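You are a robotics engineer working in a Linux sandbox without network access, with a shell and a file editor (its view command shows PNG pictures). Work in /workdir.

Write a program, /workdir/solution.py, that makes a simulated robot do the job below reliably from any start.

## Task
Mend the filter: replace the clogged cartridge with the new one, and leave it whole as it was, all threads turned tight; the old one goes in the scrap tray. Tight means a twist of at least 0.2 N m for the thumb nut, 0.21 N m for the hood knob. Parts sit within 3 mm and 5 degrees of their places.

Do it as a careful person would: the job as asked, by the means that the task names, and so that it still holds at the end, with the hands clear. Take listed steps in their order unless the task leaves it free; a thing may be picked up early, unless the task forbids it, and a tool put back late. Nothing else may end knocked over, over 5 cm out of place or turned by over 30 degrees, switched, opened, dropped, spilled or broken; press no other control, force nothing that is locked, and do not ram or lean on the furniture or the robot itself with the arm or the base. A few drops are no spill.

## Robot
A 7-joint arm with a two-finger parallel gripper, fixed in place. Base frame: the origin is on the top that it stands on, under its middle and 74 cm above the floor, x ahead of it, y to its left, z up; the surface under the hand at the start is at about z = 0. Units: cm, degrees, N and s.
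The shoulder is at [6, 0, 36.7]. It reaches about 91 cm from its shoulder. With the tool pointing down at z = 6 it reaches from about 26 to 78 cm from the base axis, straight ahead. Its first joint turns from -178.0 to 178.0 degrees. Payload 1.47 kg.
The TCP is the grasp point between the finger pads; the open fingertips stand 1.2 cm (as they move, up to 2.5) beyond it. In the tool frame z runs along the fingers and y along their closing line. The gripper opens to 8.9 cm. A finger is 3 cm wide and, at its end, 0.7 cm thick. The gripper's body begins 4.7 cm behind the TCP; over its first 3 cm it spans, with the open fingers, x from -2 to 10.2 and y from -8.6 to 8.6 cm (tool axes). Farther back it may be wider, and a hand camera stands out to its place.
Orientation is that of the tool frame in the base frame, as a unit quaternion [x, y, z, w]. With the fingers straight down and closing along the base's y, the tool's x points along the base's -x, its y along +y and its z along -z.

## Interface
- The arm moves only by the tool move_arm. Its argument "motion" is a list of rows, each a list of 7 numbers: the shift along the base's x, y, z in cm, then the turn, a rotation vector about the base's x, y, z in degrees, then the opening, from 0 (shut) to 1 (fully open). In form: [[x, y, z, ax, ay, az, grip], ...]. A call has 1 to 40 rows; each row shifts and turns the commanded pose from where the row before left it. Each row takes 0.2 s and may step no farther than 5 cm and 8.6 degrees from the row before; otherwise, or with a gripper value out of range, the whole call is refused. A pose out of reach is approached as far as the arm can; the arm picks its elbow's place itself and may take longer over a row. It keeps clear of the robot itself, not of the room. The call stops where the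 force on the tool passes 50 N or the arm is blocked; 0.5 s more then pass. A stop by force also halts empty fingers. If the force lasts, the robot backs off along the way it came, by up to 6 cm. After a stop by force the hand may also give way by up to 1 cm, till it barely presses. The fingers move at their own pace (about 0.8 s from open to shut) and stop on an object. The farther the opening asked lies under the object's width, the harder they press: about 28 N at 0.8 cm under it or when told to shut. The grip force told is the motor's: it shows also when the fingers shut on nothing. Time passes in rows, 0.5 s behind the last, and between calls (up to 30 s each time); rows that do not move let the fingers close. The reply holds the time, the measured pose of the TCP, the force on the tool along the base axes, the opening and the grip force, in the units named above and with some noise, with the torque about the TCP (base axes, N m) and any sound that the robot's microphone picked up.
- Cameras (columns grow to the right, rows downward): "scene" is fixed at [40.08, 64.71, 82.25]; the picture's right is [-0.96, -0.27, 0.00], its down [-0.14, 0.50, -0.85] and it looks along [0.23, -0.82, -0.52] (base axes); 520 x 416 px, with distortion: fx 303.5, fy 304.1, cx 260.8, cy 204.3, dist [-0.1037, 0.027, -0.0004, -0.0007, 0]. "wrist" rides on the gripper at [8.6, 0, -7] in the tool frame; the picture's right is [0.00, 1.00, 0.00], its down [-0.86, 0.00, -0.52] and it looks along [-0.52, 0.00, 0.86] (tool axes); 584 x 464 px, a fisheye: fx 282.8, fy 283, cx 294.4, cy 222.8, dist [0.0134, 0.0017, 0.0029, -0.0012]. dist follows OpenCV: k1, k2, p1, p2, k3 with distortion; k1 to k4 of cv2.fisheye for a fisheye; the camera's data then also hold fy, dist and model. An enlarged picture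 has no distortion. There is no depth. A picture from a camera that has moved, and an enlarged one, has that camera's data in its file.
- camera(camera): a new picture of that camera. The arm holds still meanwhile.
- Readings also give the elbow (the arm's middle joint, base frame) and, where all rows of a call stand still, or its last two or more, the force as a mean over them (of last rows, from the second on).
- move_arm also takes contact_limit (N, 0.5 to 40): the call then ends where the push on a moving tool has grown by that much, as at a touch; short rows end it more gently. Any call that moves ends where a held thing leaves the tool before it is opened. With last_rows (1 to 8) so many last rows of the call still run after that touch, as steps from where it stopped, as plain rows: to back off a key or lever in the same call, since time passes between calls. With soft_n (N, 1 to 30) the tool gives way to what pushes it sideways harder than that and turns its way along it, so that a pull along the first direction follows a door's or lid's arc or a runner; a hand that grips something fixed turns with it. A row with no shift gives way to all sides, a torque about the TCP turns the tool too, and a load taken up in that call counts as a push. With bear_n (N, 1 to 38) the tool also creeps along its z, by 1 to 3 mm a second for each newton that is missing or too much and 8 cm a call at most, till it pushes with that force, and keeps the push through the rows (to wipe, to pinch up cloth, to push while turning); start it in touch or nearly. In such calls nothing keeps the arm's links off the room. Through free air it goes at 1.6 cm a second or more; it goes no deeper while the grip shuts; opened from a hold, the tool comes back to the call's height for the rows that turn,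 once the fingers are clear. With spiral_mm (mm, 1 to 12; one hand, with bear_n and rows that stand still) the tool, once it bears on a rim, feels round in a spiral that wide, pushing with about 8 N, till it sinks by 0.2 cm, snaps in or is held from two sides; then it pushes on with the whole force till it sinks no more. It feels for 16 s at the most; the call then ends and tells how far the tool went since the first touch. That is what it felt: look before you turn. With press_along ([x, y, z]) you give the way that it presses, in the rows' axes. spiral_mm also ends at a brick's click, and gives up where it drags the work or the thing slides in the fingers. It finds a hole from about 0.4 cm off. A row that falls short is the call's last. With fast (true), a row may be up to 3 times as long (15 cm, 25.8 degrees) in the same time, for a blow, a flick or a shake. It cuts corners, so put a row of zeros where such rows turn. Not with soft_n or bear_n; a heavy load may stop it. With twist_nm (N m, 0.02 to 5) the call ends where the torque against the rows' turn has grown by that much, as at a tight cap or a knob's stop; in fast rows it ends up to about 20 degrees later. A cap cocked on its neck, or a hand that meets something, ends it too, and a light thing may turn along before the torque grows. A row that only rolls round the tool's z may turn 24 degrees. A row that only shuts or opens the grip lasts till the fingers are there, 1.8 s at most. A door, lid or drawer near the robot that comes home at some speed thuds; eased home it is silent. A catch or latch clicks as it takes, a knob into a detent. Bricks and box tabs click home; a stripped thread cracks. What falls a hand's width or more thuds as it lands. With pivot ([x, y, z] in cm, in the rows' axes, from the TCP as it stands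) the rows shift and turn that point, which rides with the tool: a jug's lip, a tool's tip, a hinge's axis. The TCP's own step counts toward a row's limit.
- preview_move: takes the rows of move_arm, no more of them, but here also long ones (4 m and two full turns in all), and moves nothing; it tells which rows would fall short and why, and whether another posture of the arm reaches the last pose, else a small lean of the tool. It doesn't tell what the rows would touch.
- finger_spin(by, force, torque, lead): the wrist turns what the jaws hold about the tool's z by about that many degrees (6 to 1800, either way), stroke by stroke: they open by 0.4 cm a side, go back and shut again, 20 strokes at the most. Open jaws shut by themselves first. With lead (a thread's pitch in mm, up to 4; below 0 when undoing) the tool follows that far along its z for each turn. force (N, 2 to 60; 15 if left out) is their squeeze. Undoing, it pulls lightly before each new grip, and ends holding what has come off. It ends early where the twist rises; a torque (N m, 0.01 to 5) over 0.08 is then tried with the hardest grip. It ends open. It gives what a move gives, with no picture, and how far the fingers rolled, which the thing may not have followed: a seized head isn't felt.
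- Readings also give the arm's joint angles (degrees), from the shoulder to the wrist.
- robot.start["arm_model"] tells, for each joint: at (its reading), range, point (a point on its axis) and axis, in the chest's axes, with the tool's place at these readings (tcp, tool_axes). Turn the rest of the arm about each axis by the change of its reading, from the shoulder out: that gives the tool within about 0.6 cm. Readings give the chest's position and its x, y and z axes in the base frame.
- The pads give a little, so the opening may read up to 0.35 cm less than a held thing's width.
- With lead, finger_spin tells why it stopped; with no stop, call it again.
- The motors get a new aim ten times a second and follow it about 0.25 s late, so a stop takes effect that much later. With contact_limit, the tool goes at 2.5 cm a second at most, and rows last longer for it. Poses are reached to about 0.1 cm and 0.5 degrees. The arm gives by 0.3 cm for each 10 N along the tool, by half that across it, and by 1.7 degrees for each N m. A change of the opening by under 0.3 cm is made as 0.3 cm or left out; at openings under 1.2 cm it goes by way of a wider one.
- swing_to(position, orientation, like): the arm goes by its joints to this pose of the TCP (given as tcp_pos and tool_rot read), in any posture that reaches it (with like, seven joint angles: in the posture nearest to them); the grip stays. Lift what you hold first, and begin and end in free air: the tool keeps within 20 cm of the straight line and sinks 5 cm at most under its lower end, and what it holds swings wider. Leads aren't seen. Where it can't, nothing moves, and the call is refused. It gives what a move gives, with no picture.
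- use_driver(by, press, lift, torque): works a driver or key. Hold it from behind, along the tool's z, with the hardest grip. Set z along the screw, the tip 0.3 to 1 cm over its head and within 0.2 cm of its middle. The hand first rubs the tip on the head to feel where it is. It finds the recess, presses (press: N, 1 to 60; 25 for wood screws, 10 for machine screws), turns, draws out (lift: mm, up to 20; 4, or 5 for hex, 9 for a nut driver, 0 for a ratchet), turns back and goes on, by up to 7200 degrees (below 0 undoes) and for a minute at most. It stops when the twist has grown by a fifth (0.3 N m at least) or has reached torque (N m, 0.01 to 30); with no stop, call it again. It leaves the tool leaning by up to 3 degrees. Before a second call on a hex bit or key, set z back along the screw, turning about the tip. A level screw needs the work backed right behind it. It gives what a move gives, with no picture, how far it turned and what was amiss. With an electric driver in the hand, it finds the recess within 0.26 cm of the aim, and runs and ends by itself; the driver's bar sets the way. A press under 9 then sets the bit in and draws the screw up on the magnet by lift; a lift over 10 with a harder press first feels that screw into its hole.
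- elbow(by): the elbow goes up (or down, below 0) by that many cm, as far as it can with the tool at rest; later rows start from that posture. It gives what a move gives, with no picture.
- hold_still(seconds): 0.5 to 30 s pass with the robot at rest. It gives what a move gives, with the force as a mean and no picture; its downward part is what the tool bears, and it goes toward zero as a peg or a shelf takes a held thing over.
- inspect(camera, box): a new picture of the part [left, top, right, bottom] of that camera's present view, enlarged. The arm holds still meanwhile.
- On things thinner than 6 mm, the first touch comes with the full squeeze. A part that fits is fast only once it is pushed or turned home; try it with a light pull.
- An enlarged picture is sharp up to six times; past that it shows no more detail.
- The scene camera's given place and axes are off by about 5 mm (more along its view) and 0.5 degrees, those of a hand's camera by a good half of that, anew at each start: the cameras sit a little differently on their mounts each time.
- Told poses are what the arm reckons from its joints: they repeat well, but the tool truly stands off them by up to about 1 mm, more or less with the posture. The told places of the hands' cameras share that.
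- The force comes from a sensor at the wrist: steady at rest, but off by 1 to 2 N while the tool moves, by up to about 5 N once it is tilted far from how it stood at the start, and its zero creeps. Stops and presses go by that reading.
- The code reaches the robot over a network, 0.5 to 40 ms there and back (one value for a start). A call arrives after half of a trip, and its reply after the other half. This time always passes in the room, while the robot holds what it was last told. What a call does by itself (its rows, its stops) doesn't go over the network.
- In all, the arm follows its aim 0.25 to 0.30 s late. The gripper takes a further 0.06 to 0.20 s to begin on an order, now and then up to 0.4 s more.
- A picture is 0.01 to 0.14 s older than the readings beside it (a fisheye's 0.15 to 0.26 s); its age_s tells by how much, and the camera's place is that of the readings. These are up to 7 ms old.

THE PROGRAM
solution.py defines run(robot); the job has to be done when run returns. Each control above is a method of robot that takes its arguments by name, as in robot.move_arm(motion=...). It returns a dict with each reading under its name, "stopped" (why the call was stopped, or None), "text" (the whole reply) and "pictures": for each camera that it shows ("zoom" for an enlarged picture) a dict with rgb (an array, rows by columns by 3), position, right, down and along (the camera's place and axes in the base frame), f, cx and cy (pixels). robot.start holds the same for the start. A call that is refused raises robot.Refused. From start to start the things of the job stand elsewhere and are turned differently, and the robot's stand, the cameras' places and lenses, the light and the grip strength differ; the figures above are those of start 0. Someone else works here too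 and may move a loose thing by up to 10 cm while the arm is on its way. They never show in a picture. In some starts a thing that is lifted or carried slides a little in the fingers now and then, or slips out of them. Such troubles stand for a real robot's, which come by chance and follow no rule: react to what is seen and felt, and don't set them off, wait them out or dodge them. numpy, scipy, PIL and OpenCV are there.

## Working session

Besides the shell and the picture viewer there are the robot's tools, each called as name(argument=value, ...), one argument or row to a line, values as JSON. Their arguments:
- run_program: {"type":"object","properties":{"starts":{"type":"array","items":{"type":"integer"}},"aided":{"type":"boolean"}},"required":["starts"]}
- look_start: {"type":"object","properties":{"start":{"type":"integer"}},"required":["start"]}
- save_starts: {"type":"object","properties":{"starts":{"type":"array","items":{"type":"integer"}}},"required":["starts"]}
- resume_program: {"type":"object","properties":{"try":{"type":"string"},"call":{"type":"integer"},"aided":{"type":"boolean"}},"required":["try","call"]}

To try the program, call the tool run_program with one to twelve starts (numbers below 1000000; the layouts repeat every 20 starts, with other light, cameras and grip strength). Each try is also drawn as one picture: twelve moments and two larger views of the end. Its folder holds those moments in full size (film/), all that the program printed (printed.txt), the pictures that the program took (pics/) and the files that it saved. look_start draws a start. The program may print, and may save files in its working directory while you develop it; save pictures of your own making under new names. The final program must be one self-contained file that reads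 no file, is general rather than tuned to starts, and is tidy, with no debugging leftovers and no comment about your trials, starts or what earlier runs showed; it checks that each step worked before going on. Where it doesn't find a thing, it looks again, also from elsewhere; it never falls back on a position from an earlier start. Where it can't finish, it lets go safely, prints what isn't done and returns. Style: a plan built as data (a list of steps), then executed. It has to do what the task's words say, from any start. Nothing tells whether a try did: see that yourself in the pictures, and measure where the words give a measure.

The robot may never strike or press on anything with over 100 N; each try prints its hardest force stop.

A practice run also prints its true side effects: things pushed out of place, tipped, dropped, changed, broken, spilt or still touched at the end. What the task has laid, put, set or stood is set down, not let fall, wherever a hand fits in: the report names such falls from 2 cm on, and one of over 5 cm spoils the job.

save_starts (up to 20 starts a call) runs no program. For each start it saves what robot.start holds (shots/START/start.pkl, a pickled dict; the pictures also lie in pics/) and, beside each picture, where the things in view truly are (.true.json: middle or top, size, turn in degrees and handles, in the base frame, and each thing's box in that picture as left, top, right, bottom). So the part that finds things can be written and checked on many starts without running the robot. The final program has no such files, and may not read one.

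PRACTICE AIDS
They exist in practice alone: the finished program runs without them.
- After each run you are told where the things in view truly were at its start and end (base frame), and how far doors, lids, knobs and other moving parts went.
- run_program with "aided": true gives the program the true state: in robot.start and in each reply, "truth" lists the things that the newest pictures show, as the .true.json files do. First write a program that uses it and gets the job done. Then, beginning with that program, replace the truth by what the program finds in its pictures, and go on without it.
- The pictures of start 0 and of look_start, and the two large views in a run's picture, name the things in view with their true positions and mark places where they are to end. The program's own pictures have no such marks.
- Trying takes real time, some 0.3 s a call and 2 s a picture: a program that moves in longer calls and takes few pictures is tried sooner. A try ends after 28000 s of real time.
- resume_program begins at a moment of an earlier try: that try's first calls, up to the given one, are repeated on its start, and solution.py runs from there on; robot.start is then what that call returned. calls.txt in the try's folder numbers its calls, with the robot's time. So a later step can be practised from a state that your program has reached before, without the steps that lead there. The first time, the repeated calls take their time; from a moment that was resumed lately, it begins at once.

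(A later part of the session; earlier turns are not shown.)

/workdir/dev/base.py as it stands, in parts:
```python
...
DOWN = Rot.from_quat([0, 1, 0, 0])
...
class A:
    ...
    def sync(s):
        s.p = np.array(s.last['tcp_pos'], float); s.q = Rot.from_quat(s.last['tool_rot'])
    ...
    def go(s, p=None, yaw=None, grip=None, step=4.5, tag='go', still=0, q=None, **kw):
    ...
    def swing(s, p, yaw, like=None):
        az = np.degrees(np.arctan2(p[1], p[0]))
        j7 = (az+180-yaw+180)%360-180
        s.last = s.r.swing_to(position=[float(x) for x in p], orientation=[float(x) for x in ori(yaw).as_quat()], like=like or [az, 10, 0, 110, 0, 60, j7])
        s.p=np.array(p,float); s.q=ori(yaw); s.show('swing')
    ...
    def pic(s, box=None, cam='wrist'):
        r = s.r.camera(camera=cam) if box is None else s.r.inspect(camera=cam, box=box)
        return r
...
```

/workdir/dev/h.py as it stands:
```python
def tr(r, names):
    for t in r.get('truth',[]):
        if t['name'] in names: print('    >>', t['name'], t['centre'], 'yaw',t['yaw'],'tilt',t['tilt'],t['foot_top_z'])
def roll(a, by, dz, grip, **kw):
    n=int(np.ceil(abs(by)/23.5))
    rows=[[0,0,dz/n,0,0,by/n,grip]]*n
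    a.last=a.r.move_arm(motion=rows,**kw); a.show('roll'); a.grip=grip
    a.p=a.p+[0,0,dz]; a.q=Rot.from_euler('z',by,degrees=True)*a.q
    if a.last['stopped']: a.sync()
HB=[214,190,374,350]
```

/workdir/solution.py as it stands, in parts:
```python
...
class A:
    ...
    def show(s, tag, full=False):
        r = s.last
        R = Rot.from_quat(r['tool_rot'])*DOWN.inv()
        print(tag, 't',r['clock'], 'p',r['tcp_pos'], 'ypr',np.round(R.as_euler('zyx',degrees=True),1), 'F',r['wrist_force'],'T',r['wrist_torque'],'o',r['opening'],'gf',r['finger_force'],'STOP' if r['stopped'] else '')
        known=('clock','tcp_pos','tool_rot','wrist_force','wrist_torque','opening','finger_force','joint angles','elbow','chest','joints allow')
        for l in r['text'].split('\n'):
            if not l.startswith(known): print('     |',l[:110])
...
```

```bash
cd /workdir; head -75 runs/008_start0/printed.txt | grep -v 'mean force\|stopped in'| cut -c1-140; tail -2 runs/008_start0/calls.txt
```

```text
go t 402.1 p [55.99, -16.42, 17.92] ypr [-89.7   0.    0.2] F [-0.3, 0.5, -0.3] T [-0.09, -0.02, -0.01] o 6.21 gf 0.0 
go t 403.2 p [56.07, -16.31, 5.99] ypr [-89.6   0.1  -0.1] F [-0.3, 0.1, -0.7] T [-0.03, -0.03, -0.01] o 6.21 gf 0.0 
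go t 404.8 p [55.99, -16.3, 5.94] ypr [-89.6   0.1   0.1] F [-0.2, 0.3, -0.1] T [-0.06, 0.01, -0.01] o 3.97 gf 27.7 
go t 406.3 p [55.98, -16.37, 20.43] ypr [-89.6   0.1   0.1] F [0.0, 0.5, -0.7] T [-0.08, 0.02, 0.0] o 3.97 gf 27.6 
    >> new cartridge [56.0, -16.3, 17.2] yaw 97.0 tilt 0 [14.5, 20.0]
go t 407.7 p [45.93, -12.07, 20.42] ypr [-90.   -0.1  -0.1] F [-0.7, 0.7, -0.9] T [-0.11, -0.05, 0.0] o 3.97 gf 27.7 
go t 413.2 p [46.03, -12.08, 8.93] ypr [-89.8   0.   -0. ] F [-0.5, 0.7, 0.1] T [-0.08, 0.02, -0.01] o 3.97 gf 28.1 STOP
    >> new cartridge [46.0, -12.1, 5.8] yaw 97.0 tilt 0 [3.0, 8.5]
go t 414.8 p [46.03, -12.08, 8.92] ypr [-89.8   0.   -0. ] F [-0.2, 0.4, -0.5] T [-0.07, -0.01, 0.0] o 6.27 gf 0.1 
go t 415.9 p [45.93, -11.94, 20.03] ypr [-89.8  -0.1  -0.1] F [-0.4, 0.2, -0.2] T [-0.04, -0.04, -0.01] o 6.27 gf 0.1 
    >> new cartridge [46.0, -12.1, 5.8] yaw 97.0 tilt 0 [3.0, 8.5]
go t 417.4 p [57.96, -2.94, 20.02] ypr [-89.8  -0.   -0.2] F [-0.2, 0.7, -0.4] T [-0.11, -0.02, -0.01] o 3.76 gf 0.1 
go t 418.9 p [57.95, -2.91, 2.9] ypr [-89.8   0.   -0. ] F [-0.1, 0.7, -0.7] T [-0.11, 0.02, -0.01] o 3.76 gf 0.0 
go t 420.5 p [57.97, -2.93, 2.92] ypr [-89.8  -0.1  -0.1] F [-0.1, 0.6, -0.3] T [-0.1, 0.01, -0.01] o 2.4 gf 27.8 
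go t 421.8 p [57.9, -2.94, 16.89] ypr [-89.8   0.   -0. ] F [-0.3, 0.7, -1.3] T [-0.12, -0.02, -0.01] o 2.4 gf 28.1 
go t 423.2 p [45.89, -11.93, 16.89] ypr [-89.8  -0.2   0. ] F [-0.1, 0.9, -0.9] T [-0.12, 0.01, -0.01] o 2.4 gf 27.6 
    >> clamp disc [45.9, -12.0, 14.7] yaw -180.0 tilt 0 [14.0, 15.4]
go t 426.4 p [46.06, -11.96, 11.39] ypr [-89.8  -0.1  -0.1] F [0.0, 0.5, 0.0] T [-0.07, 0.01, -0.01] o 2.4 gf 28.4 STOP
    >> clamp disc [46.0, -12.0, 9.2] yaw -180.0 tilt 0 [8.5, 9.9]
go t 427.7 p [45.96, -12.02, 11.41] ypr [-89.8  -0.1  -0.1] F [-0.2, 0.3, -0.4] T [-0.04, 0.0, -0.01] o 3.68 gf 0.1 
go t 428.7 p [45.87, -12.01, 20.0] ypr [-89.8  -0.2  -0.1] F [-0.1, 0.8, -0.5] T [-0.13, 0.0, -0.01] o 3.68 gf 0.0 
    >> clamp disc [46.0, -12.0, 9.2] yaw -180.0 tilt 0 [8.5, 9.9]
go t 429.8 p [51.94, -3.02, 19.99] ypr [-89.8  -0.   -0.2] F [0.3, 0.8, -0.3] T [-0.12, 0.05, -0.01] o 3.68 gf 0.1 
go t 431.2 p [51.93, -3.04, 2.74] ypr [-89.8  -0.   -0.2] F [-0.1, 0.7, -0.8] T [-0.11, -0.01, 0.0] o 3.68 gf 0.0 
go t 432.7 p [51.88, -3.05, 2.72] ypr [-89.8  -0.   -0.2] F [0.2, 0.3, -0.5] T [-0.09, 0.02, -0.01] o 2.53 gf 27.6 
go t 434.1 p [51.84, -2.98, 17.05] ypr [-89.8  -0.   -0.2] F [0.4, 0.3, -0.9] T [-0.06, 0.07, -0.01] o 2.53 gf 27.8 
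go t 437.0 p [45.83, -12.02, 17.06] ypr [ 1.799e+02 -1.000e-01  1.000e-01] F [-0.2, 0.7, -1.0] T [-0.11, 0.0, -0.01] o 2.53 gf 27.6 
roll t 438.7 p [45.88, -12.03, 17.09] ypr [-45.4  -0.2   0.2] F [0.1, 0.3, -1.2] T [-0.05, 0.03, -0.01] o 2.53 gf 27.3 
    >> thumb nut [45.8, -11.9, 14.7] yaw 180.0 tilt 0 [14.0, 15.4]
go t 441.0 p [46.04, -12.05, 13.69] ypr [-44.8  -0.1  -0. ] F [2.8, 0.3, -0.9] T [-0.11, -0.02, -0.02] o 2.53 gf 28.0 STOP
    >> thumb nut [46.0, -12.0, 11.3] yaw -180.0 tilt 0 [10.6, 12.0]
roll t 444.0 p [46.04, -11.97, 13.59] ypr [44.8 -0.2  0.2] F [3.5, 0.8, -1.3] T [-0.04, 0.09, 0.01] o 2.53 gf 28.2 
    >> thumb nut [46.0, -12.0, 11.3] yaw -90.0 tilt 0 [10.5, 12.0]
go t 445.1 p [45.93, -12.01, 13.61] ypr [44.8 -0.2  0.2] F [0.1, 0.3, -0.5] T [-0.06, 0.04, -0.01] o 3.71 gf 0.0 
roll t 448.1 p [45.92, -12.01, 13.62] ypr [-44.8  -0.    0.1] F [0.1, 0.7, -0.8] T [-0.1, 0.03, -0.01] o 3.76 gf 0.0 
go t 449.2 p [45.97, -11.98, 13.63] ypr [-44.8  -0.2   0.2] F [1.6, 1.9, -0.5] T [-0.06, -0.02, 0.02] o 2.53 gf 28.0 
roll t 452.2 p [45.97, -12.06, 13.51] ypr [45.   0.2 -0.1] F [3.8, -0.1, -0.7] T [0.01, 0.07, 0.01] o 2.53 gf 28.0 
    >> thumb nut [46.0, -12.0, 11.2] yaw 0.0 tilt 0 [10.5, 11.9]
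go t 453.1 p [45.86, -11.98, 13.49] ypr [45.   0.2 -0.1] F [0.0, 0.3, -0.5] T [-0.04, 0.02, -0.01] o 3.71 gf 0.1 
roll t 456.1 p [45.9, -12.04, 13.52] ypr [-44.8  -0.3  -0.1] F [-0.4, 0.8, -0.3] T [-0.1, -0.05, -0.01] o 3.71 gf 0.1 
go t 457.2 p [45.95, -11.97, 13.54] ypr [-44.8  -0.4  -0. ] F [1.8, 2.3, -0.5] T [-0.04, -0.03, 0.01] o 2.53 gf 28.5 
roll t 460.2 p [45.96, -12.05, 13.46] ypr [45.  -0.1  0. ] F [2.8, 2.4, 1.4] T [-0.06, 0.1, 0.02] o 2.53 gf 28.0 
    >> thumb nut [46.0, -12.0, 11.1] yaw 89.0 tilt 0 [10.4, 11.8]
go t 461.3 p [45.87, -12.09, 13.34] ypr [44.9 -0.1  0. ] F [0.0, 0.5, -0.6] T [-0.08, 0.03, -0.01] o 3.71 gf 0.0 
roll t 464.3 p [45.91, -11.97, 13.35] ypr [-44.9  -0.3   0. ] F [0.0, 0.4, -0.6] T [-0.06, 0.02, -0.01] o 3.71 gf 0.0 
go t 465.4 p [45.96, -11.96, 13.37] ypr [-44.9  -0.1  -0. ] F [2.2, 1.5, -0.4] T [-0.09, 0.01, 0.01] o 2.53 gf 27.8 
roll t 468.4 p [45.95, -12.04, 13.29] ypr [45.2 -0.3 -0.1] F [1.5, 0.9, -0.1] T [-0.04, 0.0, -0.01] o 2.53 gf 27.6 
    >> thumb nut [46.0, -12.0, 11.0] yaw 179.0 tilt 0 [10.3, 11.7]
go t 469.6 p [45.93, -12.05, 13.27] ypr [45.1 -0.1 -0.1] F [0.0, 0.4, -0.6] T [-0.07, 0.02, -0.01] o 3.71 gf 0.2 
roll t 472.5 p [45.94, -12.0, 13.27] ypr [-44.9  -0.2  -0.2] F [-0.3, 0.4, -0.6] T [-0.07, -0.03, -0.01] o 3.71 gf 0.1 
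go t 473.6 p [45.92, -11.96, 13.25] ypr [-44.8  -0.2  -0.1] F [1.3, 2.1, -0.6] T [-0.05, -0.01, 0.02] o 2.53 gf 28.5 
roll t 476.6 p [45.95, -12.05, 13.15] ypr [44.9 -0.1 -0.1] F [1.3, -0.9, -0.7] T [-0.05, -0.01, 0.02] o 2.53 gf 27.7 
    >> thumb nut [46.0, -12.0, 10.9] yaw -91.0 tilt 0 [10.2, 11.6]
go t 477.8 p [45.91, -12.01, 13.12] ypr [44.9 -0.1 -0.1] F [-0.2, 0.4, -0.8] T [-0.07, -0.01, 0.0] o 3.71 gf 0.1 
roll t 480.9 p [45.93, -12.02, 13.11] ypr [-44.7  -0.1  -0. ] F [0.1, 0.2, -0.7] T [-0.05, 0.03, -0.01] o 3.71 gf 0.1 
go t 482.1 p [45.96, -11.97, 13.12] ypr [-44.7  -0.1   0.1] F [1.5, 1.9, -0.6] T [-0.01, 0.0, 0.02] o 2.53 gf 28.5 
roll t 485.0 p [45.99, -12.03, 13.02] ypr [45.2  0.1  0.1] F [3.1, 1.9, -0.8] T [-0.05, 0.07, 0.02] o 2.53 gf 27.9 
243 508.1 s move_arm
244 508.1 s camera
```

```bash
cd /workdir; cat > dev/e7.py <<'EOF'
def curve(a,name,n,d,g):
    for i in range(n):
        a.last=a.r.move_arm(motion=[[0,0,0,0,0,d,g],[0,0,0,0,0,0,g]])
        r=a.last; R = Rot.from_quat(r['tool_rot'])*DOWN.inv()
        t=[t['yaw'] for t in (a.pic([280,200,320,240]) if i%3==0 else {}).get('truth',[]) if t['name']==name]
        print('  c',np.round(R.as_euler('zyx',degrees=True)[0],1), r['wrist_torque'][2], r['wrist_force'], t, r['stopped'], [l for l in r['text'].split('\n') if 'sound' in l or 'crack' in l])
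    a.sync()
def run(robot):
    a = A(robot); a.grip=0.15
    x,y=46,-12
    curve(a,'thumb nut',8,-3,0.15)
    a.go([x,y,12.7],grip=0.42); a.go([x,y,20]); a.go(yaw=-90)
    a.go([40.1,4,20],grip=1); a.go([40.1,4,8.5]); a.go(grip=0.5,still=2); a.go([40.1,4,24]); a.go([x,y,24]); tr(a.pic(),['filter hood'])
    a.go([x,y,11],step=0.5,contact_limit=5); tr(a.pic(),['filter hood']); a.go(grip=1,still=2); a.go([x,y,20]); tr(a.pic(),['filter hood'])
    a.go([54,4,20],grip=0.55); a.go([54,4,2.7]); a.go(grip=0.2,still=2); a.go([54,4,18]); a.go([x,y,18],yaw=180); roll(a,135,0,0.2)
    a.go([x,y,14],step=0.5,contact_limit=4); tr(a.pic(),['hood knob'])
    for i in range(10):
        roll(a,-270,-0.075,0.2,twist_nm=0.1)
        if a.last['stopped']: break
        a.go(grip=0.5); roll(a,270,0,0.5); a.go(grip=0.2)
    tr(a.pic(),['hood knob'])
    curve(a,'hood knob',25,-3,0.2)
EOF
cat dev/base.py dev/h.py dev/e7.py > solution.py
```

```text
(no output)
```

resume_program(
  try="008_start0",
  call=244,
  aided=true,
)

```text
start 0: the program ran to its end; ended at 643 s after 101 calls; force stops 0; side effects: mf hood is still touched; mf knob is still touched; picture: runs/009_start0/film.png
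truly, at the start (base frame, cm): new cartridge middle [56.0, -16.3, 2.8], turned 97.0 degrees; filter hood middle [46.0, -12.0, 7.6], turned 180.0 degrees; hood knob middle [46.0, -12.0, 13.1], turned 180.0 degrees; scrap top [29.5, -10.5, 0.4], turned 180.0 degrees; leaflet middle [20.7, -29.2, 13.3], turned -177.0 degrees; scrap tray middle [29.5, -10.5, 1.5], turned 180.0 degrees
truly, at the end (base frame, cm): filter hood middle [46.0, -12.0, 7.6], turned 179.0 degrees; hood knob middle [46.0, -12.0, 13.1], turned -119.0 degrees; clogged cartridge middle [29.5, -10.6, 3.2], turned -180.0 degrees; scrap top [29.5, -10.5, 0.4], turned 180.0 degrees; scrap tray middle [29.5, -10.5, 1.5], turned 180.0 degrees; leaflet middle [20.7, -29.2, 13.3], turned -177.0 degrees
ypr [44.9  0.2  0.2] F [2.4, 2.4, 1.2] T [-0.04, 0.08, 0.01] o 3.12 gf 27.5 
go t 605.4 p [45.93, -12.08, 14.69] ypr [44.9  0.2  0.2] F [-0.1, 0.4, -0.7] T [-0.08, 0.01, -0.01] o 4.4 gf 0.0 
     | mean force: [0.68, 0.97, -0.17]
roll t 608.4 p [45.96, -12.05, 14.67] ypr [-44.9   0.   -0. ] F [-0.6, 0.6, -0.7] T [-0.1, -0.07, -0.01] o 4.4 gf 0.0 
go t 609.5 p [46.0, -12.02, 14.7] ypr [-44.9  -0.1   0.1] F [1.4, 2.3, -0.2] T [-0.04, -0.07, 0.0] o 3.12 gf 27.5 
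     | mean force: [0.74, 1.52, -0.46]
roll t 612.9 p [46.0, -12.01, 14.64] ypr [44.8  0.2 -0.2] F [2.7, 2.0, 1.3] T [-0.01, 0.1, 0.0] o 3.12 gf 27.9 
go t 613.8 p [45.86, -12.04, 14.53] ypr [44.7  0.2 -0.2] F [-0.2, 0.5, -0.4] T [-0.08, -0.01, -0.01] o 4.4 gf 0.0 
     | mean force: [0.64, 0.92, 0.34]
roll t 616.8 p [45.95, -12.02, 14.54] ypr [-44.8  -0.1   0.2] F [0.0, 0.5, -0.6] T [-0.09, 0.02, -0.01] o 4.4 gf 0.0 
go t 617.9 p [46.04, -12.04, 14.64] ypr [-44.9  -0.2   0.2] F [1.8, 1.4, 1.6] T [-0.11, 0.0, -0.01] o 3.12 gf 28.3 
     | mean force: [0.55, 0.83, 0.63]
roll t 619.1 p [46.01, -12.07, 14.63] ypr [-93.4  -0.2  -0. ] F [2.0, 0.6, 0.3] T [-0.03, 0.01, -0.11] o 3.12 gf 28.0 STOP
     | stopped in row 4: the torque grew by the amount asked; the commanded pose is now the measured one
    >> hood knob [46.0, -12.0, 13.1] yaw -81.0 tilt 0 [12.1, 14.0]
  c -95.7 0.04 [1.6, -0.2, -0.7] [-83.0] None []
  c -99.0 -0.01 [-0.1, 0.2, -0.5] [] None []
  c -102.0 0.07 [-0.4, 0.4, -0.4] [] None []
  c -104.7 0.05 [-2.0, 0.1, 1.4] [-92.0] None []
  c -107.5 0.16 [-0.9, 0.1, 0.8] [] None []
  c -110.5 0.18 [-1.5, 0.3, -0.1] [] None []
  c -113.3 0.17 [-1.4, 0.5, 0.7] [-99.0] None []
  c -116.4 0.32 [-0.5, 0.0, -0.8] [] None []
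  c -119.3 0.23 [1.2, -1.1, -0.6] [] None []
  c -122.4 0.34 [-0.5, 0.0, 0.2] [-106.0] None []
  c -125.2 0.37 [-2.1, 0.0, 1.5] [] None []
  c -128.2 0.35 [0.8, -0.3, -0.8] [] None []
  c -131.1 0.28 [-0.7, -0.1, 0.0] [-112.0] None []
  c -134.1 0.34 [-0.6, 0.1, -0.4] [] None []
  c -137.3 0.43 [-0.8, 0.3, 0.6] [] None []
  c -140.4 0.33 [0.0, 0.5, -0.4] [-115.0] None []
  c -143.2 0.35 [0.5, 0.5, -0.6] [] None []
  c -146.5 0.29 [-0.4, 0.1, -0.6] [] None []
  c -149.5 0.14 [-0.4, 0.4, -0.6] [-116.0] None []
  c -152.3 0.13 [0.2, 0.2, -0.8] [] None []
  c -155.6 0.17 [2.0, 0.0, -2.2] [] None []
  c -158.5 0.25 [1.6, -0.1, -0.8] [-116.0] None []
  c -161.4 0.39 [-0.4, 0.2, -0.1] [] None []
  c -164.4 0.28 [-0.2, 0.0, -0.5] [] None []
  c -167.1 0.44 [0.8, -0.5, -0.5] [-119.0] None []
```

```bash
cd /workdir; grep -v 'mean force\|stopped in' runs/009_start0/printed.txt | cut -c1-130 | head -34
```

```text
  c -54.3 0.1 [0.6, 0.7, -0.4] [170.0] None []
  c -57.2 0.23 [-0.9, 0.4, 0.5] [] None []
  c -60.3 0.25 [0.9, 0.5, -0.5] [] None []
  c -63.1 0.28 [-1.3, 0.8, 1.7] [165.0] None []
  c -66.0 0.33 [-0.1, 0.7, 0.2] [] None []
  c -69.4 0.2 [-0.3, 0.4, -0.9] [] None []
  c -72.3 0.19 [0.1, 0.0, -0.9] [163.0] None []
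  c -75.2 0.23 [1.0, 0.7, -0.8] [] None []
go t 517.7 p [45.92, -12.1, 12.67] ypr [-75.6  -0.    0.3] F [0.1, 0.5, -1.0] T [-0.08, 0.03, -0.01] o 3.76 gf 0.1 
go t 518.6 p [45.91, -12.07, 20.04] ypr [-75.6  -0.1   0.2] F [-0.1, 0.3, -0.9] T [-0.05, 0.01, -0.01] o 3.76 gf 0.1 
go t 519.7 p [45.99, -12.09, 20.04] ypr [-90.5   0.2   0. ] F [-0.2, 0.1, -0.4] T [-0.02, -0.02, -0.01] o 3.76 gf 0.0 
go t 521.7 p [40.01, 3.9, 19.99] ypr [-90.5  -0.1  -0.1] F [-0.2, 0.3, -0.9] T [-0.05, -0.01, -0.01] o 8.88 gf 0.0 
go t 522.9 p [40.11, 3.94, 8.52] ypr [-90.5   0.   -0.2] F [0.0, 0.5, -0.7] T [-0.08, 0.0, -0.01] o 8.88 gf 0.1 
go t 524.6 p [40.09, 3.93, 8.51] ypr [-90.5   0.   -0.2] F [-0.4, 0.1, -0.7] T [-0.03, -0.01, -0.01] o 5.84 gf 27.6 
go t 526.1 p [40.05, 3.97, 23.98] ypr [-90.5   0.1  -0.1] F [0.0, 0.3, -2.4] T [-0.04, 0.02, -0.01] o 5.84 gf 28.0 
go t 528.2 p [45.93, -12.0, 24.11] ypr [-90.6   0.1  -0.2] F [-0.1, 0.3, -2.0] T [-0.05, 0.01, -0.01] o 5.84 gf 28.2 
    >> filter hood [45.9, -12.0, 20.1] yaw 180.0 tilt 0 [15.6, 24.7]
go t 534.1 p [45.99, -12.01, 11.52] ypr [-90.5   0.1  -0.2] F [-0.9, 0.5, 0.0] T [-0.07, 0.0, -0.01] o 5.84 gf 28.0 STOP
    >> filter hood [46.0, -12.0, 7.6] yaw 180.0 tilt 0 [3.0, 12.1]
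go t 536.5 p [46.03, -12.12, 11.53] ypr [-90.6   0.1  -0.2] F [-0.1, 0.4, -0.9] T [-0.07, 0.01, -0.01] o 8.88 gf 0.2 
go t 537.4 p [45.99, -12.09, 20.0] ypr [-90.6   0.   -0.2] F [0.3, -0.3, -0.7] T [0.04, 0.06, -0.01] o 8.88 gf 0.0 
    >> filter hood [46.0, -12.0, 7.6] yaw 180.0 tilt 0 [3.0, 12.1]
go t 538.8 p [53.99, 3.86, 19.93] ypr [-90.6   0.2  -0.3] F [0.0, 0.4, -0.9] T [-0.07, 0.02, 0.0] o 4.88 gf 0.0 
go t 540.1 p [54.02, 3.85, 2.73] ypr [-90.6   0.2  -0.2] F [0.3, -0.2, -1.1] T [0.02, 0.05, -0.01] o 4.88 gf 0.1 
go t 541.7 p [53.96, 3.86, 2.69] ypr [-90.6   0.2  -0.2] F [-0.1, 0.2, -0.1] T [-0.05, -0.02, -0.01] o 3.2 gf 27.9 
go t 543.0 p [53.9, 3.89, 17.95] ypr [-90.6   0.2  -0.2] F [-0.2, 0.0, -1.0] T [-0.01, -0.01, -0.01] o 3.2 gf 27.9 
go t 546.0 p [45.87, -12.08, 17.97] ypr [179.9  -0.3  -0.3] F [-0.4, 0.5, -0.7] T [-0.09, -0.04, -0.01] o 3.2 gf 27.7 
roll t 547.7 p [45.99, -12.04, 17.96] ypr [-45.2   0.2   0.2] F [-0.1, 0.3, -0.8] T [-0.05, 0.0, -0.01] o 3.2 gf 28.4 
go t 549.6 p [46.04, -12.05, 15.41] ypr [-45.    0.1   0. ] F [0.4, 0.6, 0.6] T [-0.12, 0.02, -0.01] o 3.2 gf 28.0 STOP
    >> hood knob [46.0, -12.0, 13.7] yaw -44.0 tilt 0 [12.7, 14.6]
roll t 553.2 p [46.05, -11.95, 15.36] ypr [44.9  0.2  0.3] F [2.0, 3.4, -1.7] T [-0.01, 0.04, 0.02] o 3.12 gf 28.3 
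go t 554.3 p [45.9, -12.1, 15.39] ypr [44.9  0.1 -0.3] F [-0.3, 0.2, -0.5] T [-0.03, -0.02, -0.01] o 4.4 gf 0.1 
roll t 557.2 p [45.89, -12.11, 15.39] ypr [-44.8  -0.2   0.2] F [-0.2, 0.2, -0.8] T [-0.04, -0.01, -0.01] o 4.4 gf 0.1 
go t 558.4 p [45.99, -12.01, 15.39] ypr [-44.7  -0.2   0.2] F [1.6, 2.2, -0.8] T [-0.01, -0.07, -0.01] o 3.12 gf 27.9 
```

```bash
cd /workdir; cat > dev/e8.py <<'EOF'
def run(robot):
    a = A(robot)
    a.swing([50,0,30],180)
    a.go(grip=0,still=2)
    print('GRIP', a.last['finger_force'], a.last['opening'])
    if abs(robot.start['tcp_pos'][0]-30.19)>0.01: return
    out=[]
    for d in [0.03]*6+[-0.03]*6+[0.08]*3+[-0.08]*3+[0]*3+[0.2,-0.2,0.2,-0.2,1,-1,1,-1]:
        r=robot.move_arm(motion=[[d,0,0,0,0,0,0]])
        out.append((d,)+tuple(r['tcp_pos']))
    print(out)
    for z in (3,6,12,20,26,32):
        for x in (76,77,78,79,80):
            r=robot.preview_move(motion=[[x-50,0,z-30,0,0,0,0]])
            if 'short' in r['text']: break
        print(z,x,r['text'][:260].replace('\n',' / '))
    print([k for k in r])
    for z in (3,12,20,30):
        for x in (28,26,24,22,20,18,16):
            r=robot.preview_move(motion=[[x-50,0,z-30,0,0,0,0]])
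            if 'short' in r['text']: break
        print(z,x,r['text'][:200].replace('\n',' / '))
EOF
cat dev/base.py dev/h.py dev/e8.py > solution.py
```

```text
(no output)
```

run_program(
  starts=[0],
  aided=true,
)

```text
start 0: the program ran to its end; ended at 27 s after 72 calls; force stops 0; side effects: none; picture: runs/010_start0/film.png
truly, at the start (base frame, cm): new cartridge middle [56.0, -16.3, 2.8], turned 97.0 degrees; filter hood middle [46.0, -12.0, 7.6], turned 180.0 degrees; hood knob middle [46.0, -12.0, 13.1], turned 180.0 degrees; scrap top [29.5, -10.5, 0.4], turned 180.0 degrees; leaflet middle [20.7, -29.2, 13.3], turned -177.0 degrees; scrap tray middle [29.5, -10.5, 1.5], turned 180.0 degrees
truly, at the end (base frame, cm): new cartridge middle [56.0, -16.3, 2.8], turned 97.0 degrees; filter hood middle [46.0, -12.0, 7.6], turned 180.0 degrees; hood knob middle [46.0, -12.0, 13.1], turned 180.0 degrees; scrap top [29.5, -10.5, 0.4], turned 180.0 degrees; scrap tray middle [29.5, -10.5, 1.5], turned 180.0 degrees
50.14, 0.02, 29.96), (-0.08, 50.13, 0.01, 29.95), (-0.08, 50.02, -0.02, 30.05), (0, 50.02, -0.02, 30.03), (0, 50.02, -0.02, 30.03), (0, 50.02, -0.02, 30.03), (0.2, 50.2, 0.05, 30.02), (-0.2, 50.03, -0.0, 30.02), (0.2, 50.18, 0.05, 29.97), (-0.2, 50.03, -0.01, 30.01), (1, 51.01, -0.0, 29.91), (-1, 50.05, -0.01, 30.0), (1, 50.94, -0.04, 29.98), (-1, 50.0, -0.03, 30.0)]
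3 79 would fall short: row 1 (row 1: the arm is stretched; short by 1.4 cm and 0.0 degrees; no clear posture reaches the last pose from here; it does with the tool turned by [21.0, -21.0, 0.0] degrees about the base axes)
6 79 would fall short: row 1 (row 1: the arm is stretched; short by 0.9 cm and 0.0 degrees; no clear posture reaches the last pose from here; it does with the tool turned by [0.0, -15.0, 0.0] degrees about the base axes)
12 79 would fall short: row 1 (row 1: the arm is stretched; short by 0.6 cm and 0.0 degrees; no clear posture reaches the last pose from here; it does with the tool turned by [0.0, -15.0, 0.0] degrees about the base axes)
20 79 would fall short: row 1 (row 1: the arm is stretched; short by 1.1 cm and 0.0 degrees; no clear posture reaches the last pose from here; it does with the tool turned by [0.0, -15.0, 0.0] degrees about the base axes)
26 78 would fall short: row 1 (row 1: the arm is stretched; short by 1.1 cm and 0.0 degrees; no clear posture reaches the last pose from here; it does with the tool turned by [0.0, -15.0, 0.0] degrees about the base axes)
32 76 would fall short: row 1 (row 1: the arm is stretched; short by 0.6 cm and 0.0 degrees; no clear posture reaches the last pose from here; it does with the tool turned by [0.0, -15.0, 0.0] degrees about the base axes)
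['stopped', 'text', 'would fall short', 'truth', 'pictures']
3 18 would fall short: row 1 (row 1: the arm would meet the robot's body; short by 2.6 cm and 0.0 degrees; no clear posture reaches the last pose from here; it does with the tool turned by [0.0, 15.0, 0.0]
12 24 would fall short: row 1 (row 1: the arm would meet the robot's body; short by 1.1 cm and 0.0 degrees; another posture of the arm reaches the last pose)
20 18 would fall short: row 1 (row 1: joint 2, 4 at its end (1 is at the shoulder); short by 1.6 cm and 0.0 degrees; another posture of the arm reaches the last pose)
30 18 would fall short: row 1 (row 1: the arm would meet the robot's body; short by 0.4 cm and 0.0 degrees; no clear posture reaches the last pose from here; it does with the tool turned by [15.0, 0.0, 0.0]
```

```bash
cd /workdir; head -8 runs/010_start0/printed.txt | cut -c1-1300
```

```text
swing t 3.2 p [49.99, -0.0, 30.0] ypr [179.9  -0.2  -0. ] F [-0.2, 0.2, 0.0] T [-0.03, -0.03, 0.0] o 8.88 gf 0.1 
go t 5.1 p [50.0, 0.01, 29.97] ypr [-180.    -0.2   -0. ] F [-0.2, -0.1, -0.2] T [0.02, -0.04, 0.0] o 0.0 gf 22.5 
     | mean force: [-0.23, -0.09, -0.15]
GRIP 22.5 0.0
[(0.03, 50.0, 0.01, 29.97), (0.03, 50.0, 0.01, 29.97), (0.03, 50.12, 0.04, 29.94), (0.03, 50.12, 0.03, 29.96), (0.03, 50.12, 0.03, 29.96), (0.03, 50.12, 0.04, 29.96), (-0.03, 50.12, 0.03, 29.96), (-0.03, 50.12, 0.03, 29.96), (-0.03, 50.12, 0.04, 29.96), (-0.03, 50.12, 0.03, 29.96), (-0.03, 50.01, 0.0, 29.97), (-0.03, 50.01, 0.01, 29.96), (0.08, 50.01, 0.01, 29.96), (0.08, 50.12, 0.04, 29.94), (0.08, 50.24, -0.07, 29.95), (-0.08, 50.14, 0.02, 29.96), (-0.08, 50.13, 0.01, 29.95), (-0.08, 50.02, -0.02, 30.05), (0, 50.02, -0.02, 30.03), (0, 50.02, -0.02, 30.03), (0, 50.02, -0.02, 30.03), (0.2, 50.2, 0.05, 30.02), (-0.2, 50.03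, -0.0, 30.02), (0.2, 50.18, 0.05, 29.97), (-0.2, 50.03, -0.01, 30.01), (1, 51.01, -0.0, 29.91), (-1, 50.05, -0.01, 30.0), (1, 50.94, -0.04, 29.98), (-1, 50.0, -0.03, 30.0)]
3 79 would fall short: row 1 (row 1: the arm is stretched; short by 1.4 cm and 0.0 degrees; no clear posture reaches the last pose from here; it does with the tool turned by [21.0, -21.0, 0.0] degrees about the base axes)
6 79 would fall short: row 1 (row 1: the arm is stretched; short by 0.9 cm and 0.0 degrees; no clear posture reaches the last pose from here; it does with the tool turned by [0.0, -15.0, 0.0] degrees about the base axes)
12 79 would fall short: row 1 (row 1: the arm is stretched; short by 0.6 cm and 0.0 degrees; no clear posture reaches the last pose from here; it does with the tool turned by [0.0, -15.0, 0.0] degrees about the base axes)
```

```bash
cd /workdir; cat runs/007_start0/pics/148_zoom.json; echo; cat > dev/v1.py <<'EOF'
import pickle, time
import cv2
import numpy as np
from scipy.spatial.transform import Rotation

FULL = 8.9
def upright(h):
    c, s = np.cos(np.radians(h)), np.sin(np.radians(h))
    return Rotation.from_matrix([[c, s, 0], [s, -c, 0], [0, 0, -1]])
def bearing(p): return float(np.degrees(np.arctan2(p[1], p[0])))
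def wrap(a): return (a + 180) % 360 - 180
LOG=[]
class Arm:
    def __init__(self, robot):
        self.robot, self.now = robot, robot.start
        self.pos, self.rot = self.tcp, self.tool
        self.gap = FULL; self.heading=0
    @property
    def tcp(self): return np.array(self.now['tcp_pos'], float)
    @property
    def tool(self): return Rotation.from_quat(self.now['tool_rot'])
    def show(s, tag):
        r = s.now
        x=s.tool.apply([1,0,0])
        known=('clock','tcp_pos','tool_rot','wrist_force','wrist_torque','opening','finger_force','joint angles','elbow','chest','joints allow','mean force')
        extra=[l[:100] for l in r['text'].split('\n') if not l.startswith(known)]
        print(' ',tag, 't',r['clock'], 'p',r['tcp_pos'], 'h',round(bearing(x),1), 'F',r.get('mean force',r['wrist_force']),'T',r['wrist_torque'],'o',r['opening'],'gf',r['finger_force'],*extra)
    def swing(self, p, h):
        az = bearing(p)
        self.now = self.robot.swing_to(position=list(map(float,p)), orientation=upright(h).as_quat().tolist(), like=[az, 0, 0, 120, 0, 60, az - h])
        self.pos, self.rot, self.heading = np.array(p, float), upright(h), h
        self.show('swing')
    def move(self, p=None, h=None, gap=None, step=3.5, rest=1, tag='move', **limits):
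        p = self.pos if p is None else np.array(p, float)
        h = self.heading if h is None else h
        if gap is not None: self.gap = gap
        g = float(np.clip(self.gap / FULL, 0, 1))
        shift, turn = p - self.pos, h - self.heading
        fix = np.degrees((upright(self.heading) * self.rot.inv()).as_rotvec())
        rows=[]
        if np.linalg.norm(fix) > 0.05: rows.append([0,0,0,*fix,g])
        pure = np.linalg.norm(shift) < 0.5
        n = max(1, int(np.ceil(max(np.linalg.norm(shift) / step, abs(turn) / (23 if pure else 8.4)))))
        rows += [[*(shift / n), 0, 0, turn / n, g]] * n + [[0] * 6 + [g]] * rest
        for i in range(0, len(rows), 40):
            self.now = self.robot.move_arm(motion=np.array(rows[i:i + 40], float).tolist(), **limits)
            if self.now['stopped']: break
        if not self.now['stopped']:
            self.pos, self.rot, self.heading = p, upright(h), h
        elif "row's line" in self.now['stopped']:
            d = shift / max(np.linalg.norm(shift),1e-9)
            self.pos = self.pos + d * np.dot(self.tcp - self.pos, d); self.rot = upright(h); self.heading=h
        else:
            self.pos, self.rot = self.tcp, self.tool
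            got = bearing(self.rot.apply([1, 0, 0]))
            mid=(self.heading + h) / 2
            self.heading = mid + wrap(got - mid)
        self.show(tag)
        return bool(self.now['stopped'])
    def look(self, tag, point=None, radius=3.5):
        if point is None:
            r = self.robot.camera(camera='wrist'); pic=r['pictures']['wrist']
        else:
            c=self.robot.start['pictures']['wrist']
            q = self.tool.inv().apply(np.array(point) - self.tcp) - [8.6, 0, -7]
            v = np.array([q[1], q @ [-.855, 0, -.518], q @ [-.518, 0, .855]])
            th = np.arctan2(np.hypot(*v[:2]), v[2]); uv = [c['cx'], c['cy']] + c['f'] * th * v[:2] / np.hypot(*v[:2])
            w = max(c['f'] * radius / np.linalg.norm(v), 49)
            box=[int(max(0,uv[0]-w)), int(max(0,uv[1]-w)), int(min(584,uv[0]+w)), int(min(464,uv[1]+w))]
            r = self.robot.inspect(camera='wrist', box=box); pic=r['pictures']['zoom']
        LOG.append(dict(tag=tag, pic={k:(v if k!='rgb' else cv2.imencode('.png',v)[1]) for k,v in pic.items()}, truth=r['truth'], tcp=self.now['tcp_pos'], rot=self.now['tool_rot'], opening=self.now['opening'], clock=self.now['clock']))
        for t in r['truth']:
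            old=TRUTH.get(t['name']); TRUTH[t['name']]=t
            if old and 'centre' in t and (np.linalg.norm(np.subtract(old['centre'],t['centre']))>0.15 or abs(old['tilt']-t['tilt'])>0): print('      TRUTH',tag,t['name'],t['centre'],'yaw',t['yaw'],'tilt',t['tilt'], 'rel', np.round(self.tool.inv().apply(np.subtract(t['centre'],self.tcp)),2))
        return r
TRUTH={}
# name: grip width, height, TCP over foot, seat, pitch
P={'hood knob':(3.2,1.9,2.7,12.1,0.1),'filter hood':(5.8,9.1,8.5,3.0,0),'thumb nut':(2.6,1.4,2.75,9.9,0.125),'clamp disc':(2.4,1.4,2.95,8.5,0),'clogged cartridge':(4.0,5.5,6.0,3.0,0),'new cartridge':(4.0,5.5,6.0,3.0,0)}
class Lost(Exception): pass
def run(robot):
    try: job(robot)
    except Lost as e: print('LOST',e)
    finally: pickle.dump(LOG,open('log.pkl','wb'))
def job(robot):
    a=Arm(robot)
    for t in robot.start['truth']: TRUTH[t['name']]=t
    F=np.array(TRUTH['filter hood']['centre'][:2]); az=bearing(F)
    yaw=TRUTH['filter hood']['yaw']; front=wrap(yaw-90)
    fr=np.array([np.cos(np.radians(front)),np.sin(np.radians(front))]); side=np.array([fr[1],-fr[0]])
    H=az+np.clip(wrap(front-az),-80,80)
    a.swing([*F,36],az); a.move(rest=1); a.look('survey')
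    for dh in (-100,100):
        a.move([*F,30],az+dh); a.look('survey')
    for dh,z in ((100,18),(33,24),(-33,18),(-100,24)):
        a.move([*F,z],az+dh,rest=2); a.look('calib',[*F,12.1],4)
    a.move([*F,19],az,gap=0); a.move([*F,16],step=0.2,contact_limit=3,rest=0,tag='touch'); a.move([*F,19])
    spots={}
    def hold(name,tag):
        w,h,up,seat,_=P[name]
        a.look('hand '+name, a.tcp+[0,0,h*0.7-up], 4.5 if h>5 else 3.2)
        if a.now['opening']<w-0.6:
            a.look('lost '+name); a.move([*a.pos[:2],30]); a.look('lost '+name); raise Lost(name)
    def park(name,xy,floor=0):
        w,h,up,seat,_=P[name]
        a.move([*xy,a.pos[2]],H); a.look('spot '+name); hold(name,'spot')
        a.move([*xy,floor+up+2.5]); a.move([*xy,floor+up-1],step=0.3,contact_limit=3,rest=0,tag='setdown')
        a.move(gap=w+1.6); a.move([*xy,max(h+9,16)],rest=2); a.look('bench '+name,[*xy,h]); a.move([*xy,22])
    def spot(name):
        best=None
        for u in np.arange(-14,26,1.):
            for v in np.arange(4,19,1.):
                p=F+u*side+v*fr
                if not 34<np.linalg.norm(p)<68: continue
                others=[(F,13),(np.array(TRUTH['new cartridge']['centre'][:2]),9),(np.array(TRUTH['scrap tray']['centre'][:2]) if 'scrap tray' in TRUTH else F-16.5*side,12.5)]+[(q,13 if 'hood' in (n[-4:],name[-4:]) else 7) for n,q in spots.items()]
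                c=min(np.linalg.norm(p-q)-d for q,d in others)
                s=min(c,0.5)*10-np.linalg.norm(p-F)
                if best is None or s>best[0]: best=(s,p)
        spots[name]=best[1]; return best[1]
    for name in ('hood knob','filter hood','thumb nut','clamp disc','clogged cartridge'):
        print('OFF',name)
        w,h,up,seat,pitch=P[name]; z=seat+up
        a.move([*F,22],az-90 if pitch else H,gap=min(w+1.6,FULL),rest=2); a.look('rod '+name,[*F,seat+h],4)
        a.move([*F,z+2.5]); a.move([*F,z],step=0.5,contact_limit=5,rest=0)
        if pitch:
            for i in range(18):
                a.move(gap=0,tag='shut'); z+=pitch/2
                a.move([*F,z],az+90,tag='undo')
                if i>=8:
                    if not a.move([*F,z+0.7],step=0.12,contact_limit=5,rest=0,tag='pull'): break
                    a.move([*F,z])
                a.move(gap=w+1.0,rest=0); a.move(h=az-90,rest=0)
        else: a.move(gap=0,tag='shut')
        a.move([*F,14.5+up],step=1,tag='lift'); a.move(h=H); hold(name,'lift')
        if name=='clogged cartridge':
            T=np.array(TRUTH['scrap tray']['centre'][:2]); a.move([*T,a.pos[2]],rest=2); a.look('tray')
            park(name,np.array(TRUTH['scrap tray']['centre'][:2]),0.4)
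        else: park(name,spot(name))
    for name in ('new cartridge','clamp disc','thumb nut','filter hood','hood knob'):
        print('ON',name)
        w,h,up,seat,pitch=P[name]
        for k in range(3):
            a.move([*a.pos[:2],22])
            xy=np.array(TRUTH[name]['centre'][:2]); hh=H
            if name=='new cartridge': hh=bearing(xy)+np.clip(wrap(bearing(xy-F)-bearing(xy)),-100,100) if np.dot(xy-F,fr)>-3 else bearing(xy)+np.clip(wrap(bearing(side if np.dot(xy-F,side)>0 else -side)-bearing(xy)),-150,150)
            a.move([*xy,22],hh,gap=min(w+2,FULL),rest=2); a.look('find '+name)
            if np.linalg.norm(np.array(TRUTH[name]['centre'][:2])-xy)>0.5: continue
            a.move([*xy,h+8],rest=2); a.look('bench '+name,[*xy,h])
            if np.linalg.norm(np.array(TRUTH[name]['centre'][:2])-xy)>0.5: continue
            a.move([*xy,up],step=0.5,contact_limit=4,rest=0); a.move(gap=0,tag='shut')
            if a.now['opening']>w-0.5: break
            a.move(gap=w+2); a.move([*xy,22]); a.look('missed '+name)
        a.move([*xy,14.5+up],step=2,tag='lift'); hold(name,'lift')
        a.move([*F,14.5+up],az+90 if pitch else H,rest=2); hold(name,'over')
        off=np.array(TRUTH[name]['centre'][:2])-a.tcp[:2]
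        if np.linalg.norm(off)<0.12: off*=0
        a.move([*(F-off),14.5+up]); a.move([*(F-off),seat+up-1],step=0.5,contact_limit=5,rest=0,tag='insert')
        a.look('seated '+name,[*F,seat+h],4)
        if pitch:
            z=a.pos[2]
            for i in range(18):
                z-=pitch/2
                if a.move([*F,z],az-90,twist_nm=0.12,rest=0,tag='screw'): break
                a.move(gap=w+1.0,rest=0); a.move(h=az+90,rest=0); a.move(gap=0,tag='shut')
            a.move(gap=w+1.0)
            a.now=robot.finger_spin(by=90,lead=pitch*10,torque=0.3); a.show('spin'); a.pos,a.rot=a.tcp,a.tool; a.heading=az+wrap(bearing(a.rot.apply([1,0,0]))-az)
        a.move(gap=min(w+1.6,FULL)); a.move([*F,20]); a.move(h=H,rest=2); a.look('done '+name,[*F,seat+h],4)
    a.move([*F,30]); a.look('end')
    print('FINISHED')
EOF
cp dev/v1.py solution.py
```

```text
{"position": [45.9, -3.26, 23.93], "right": [1.0, 0.0017, 0.0026], "down": [0.0001, -0.8536, 0.5208], "along": [0.0031, -0.5208, -0.8536], "f": 937.3, "cx": 293.3, "cy": 115.7, "age_s": 0.229}
```

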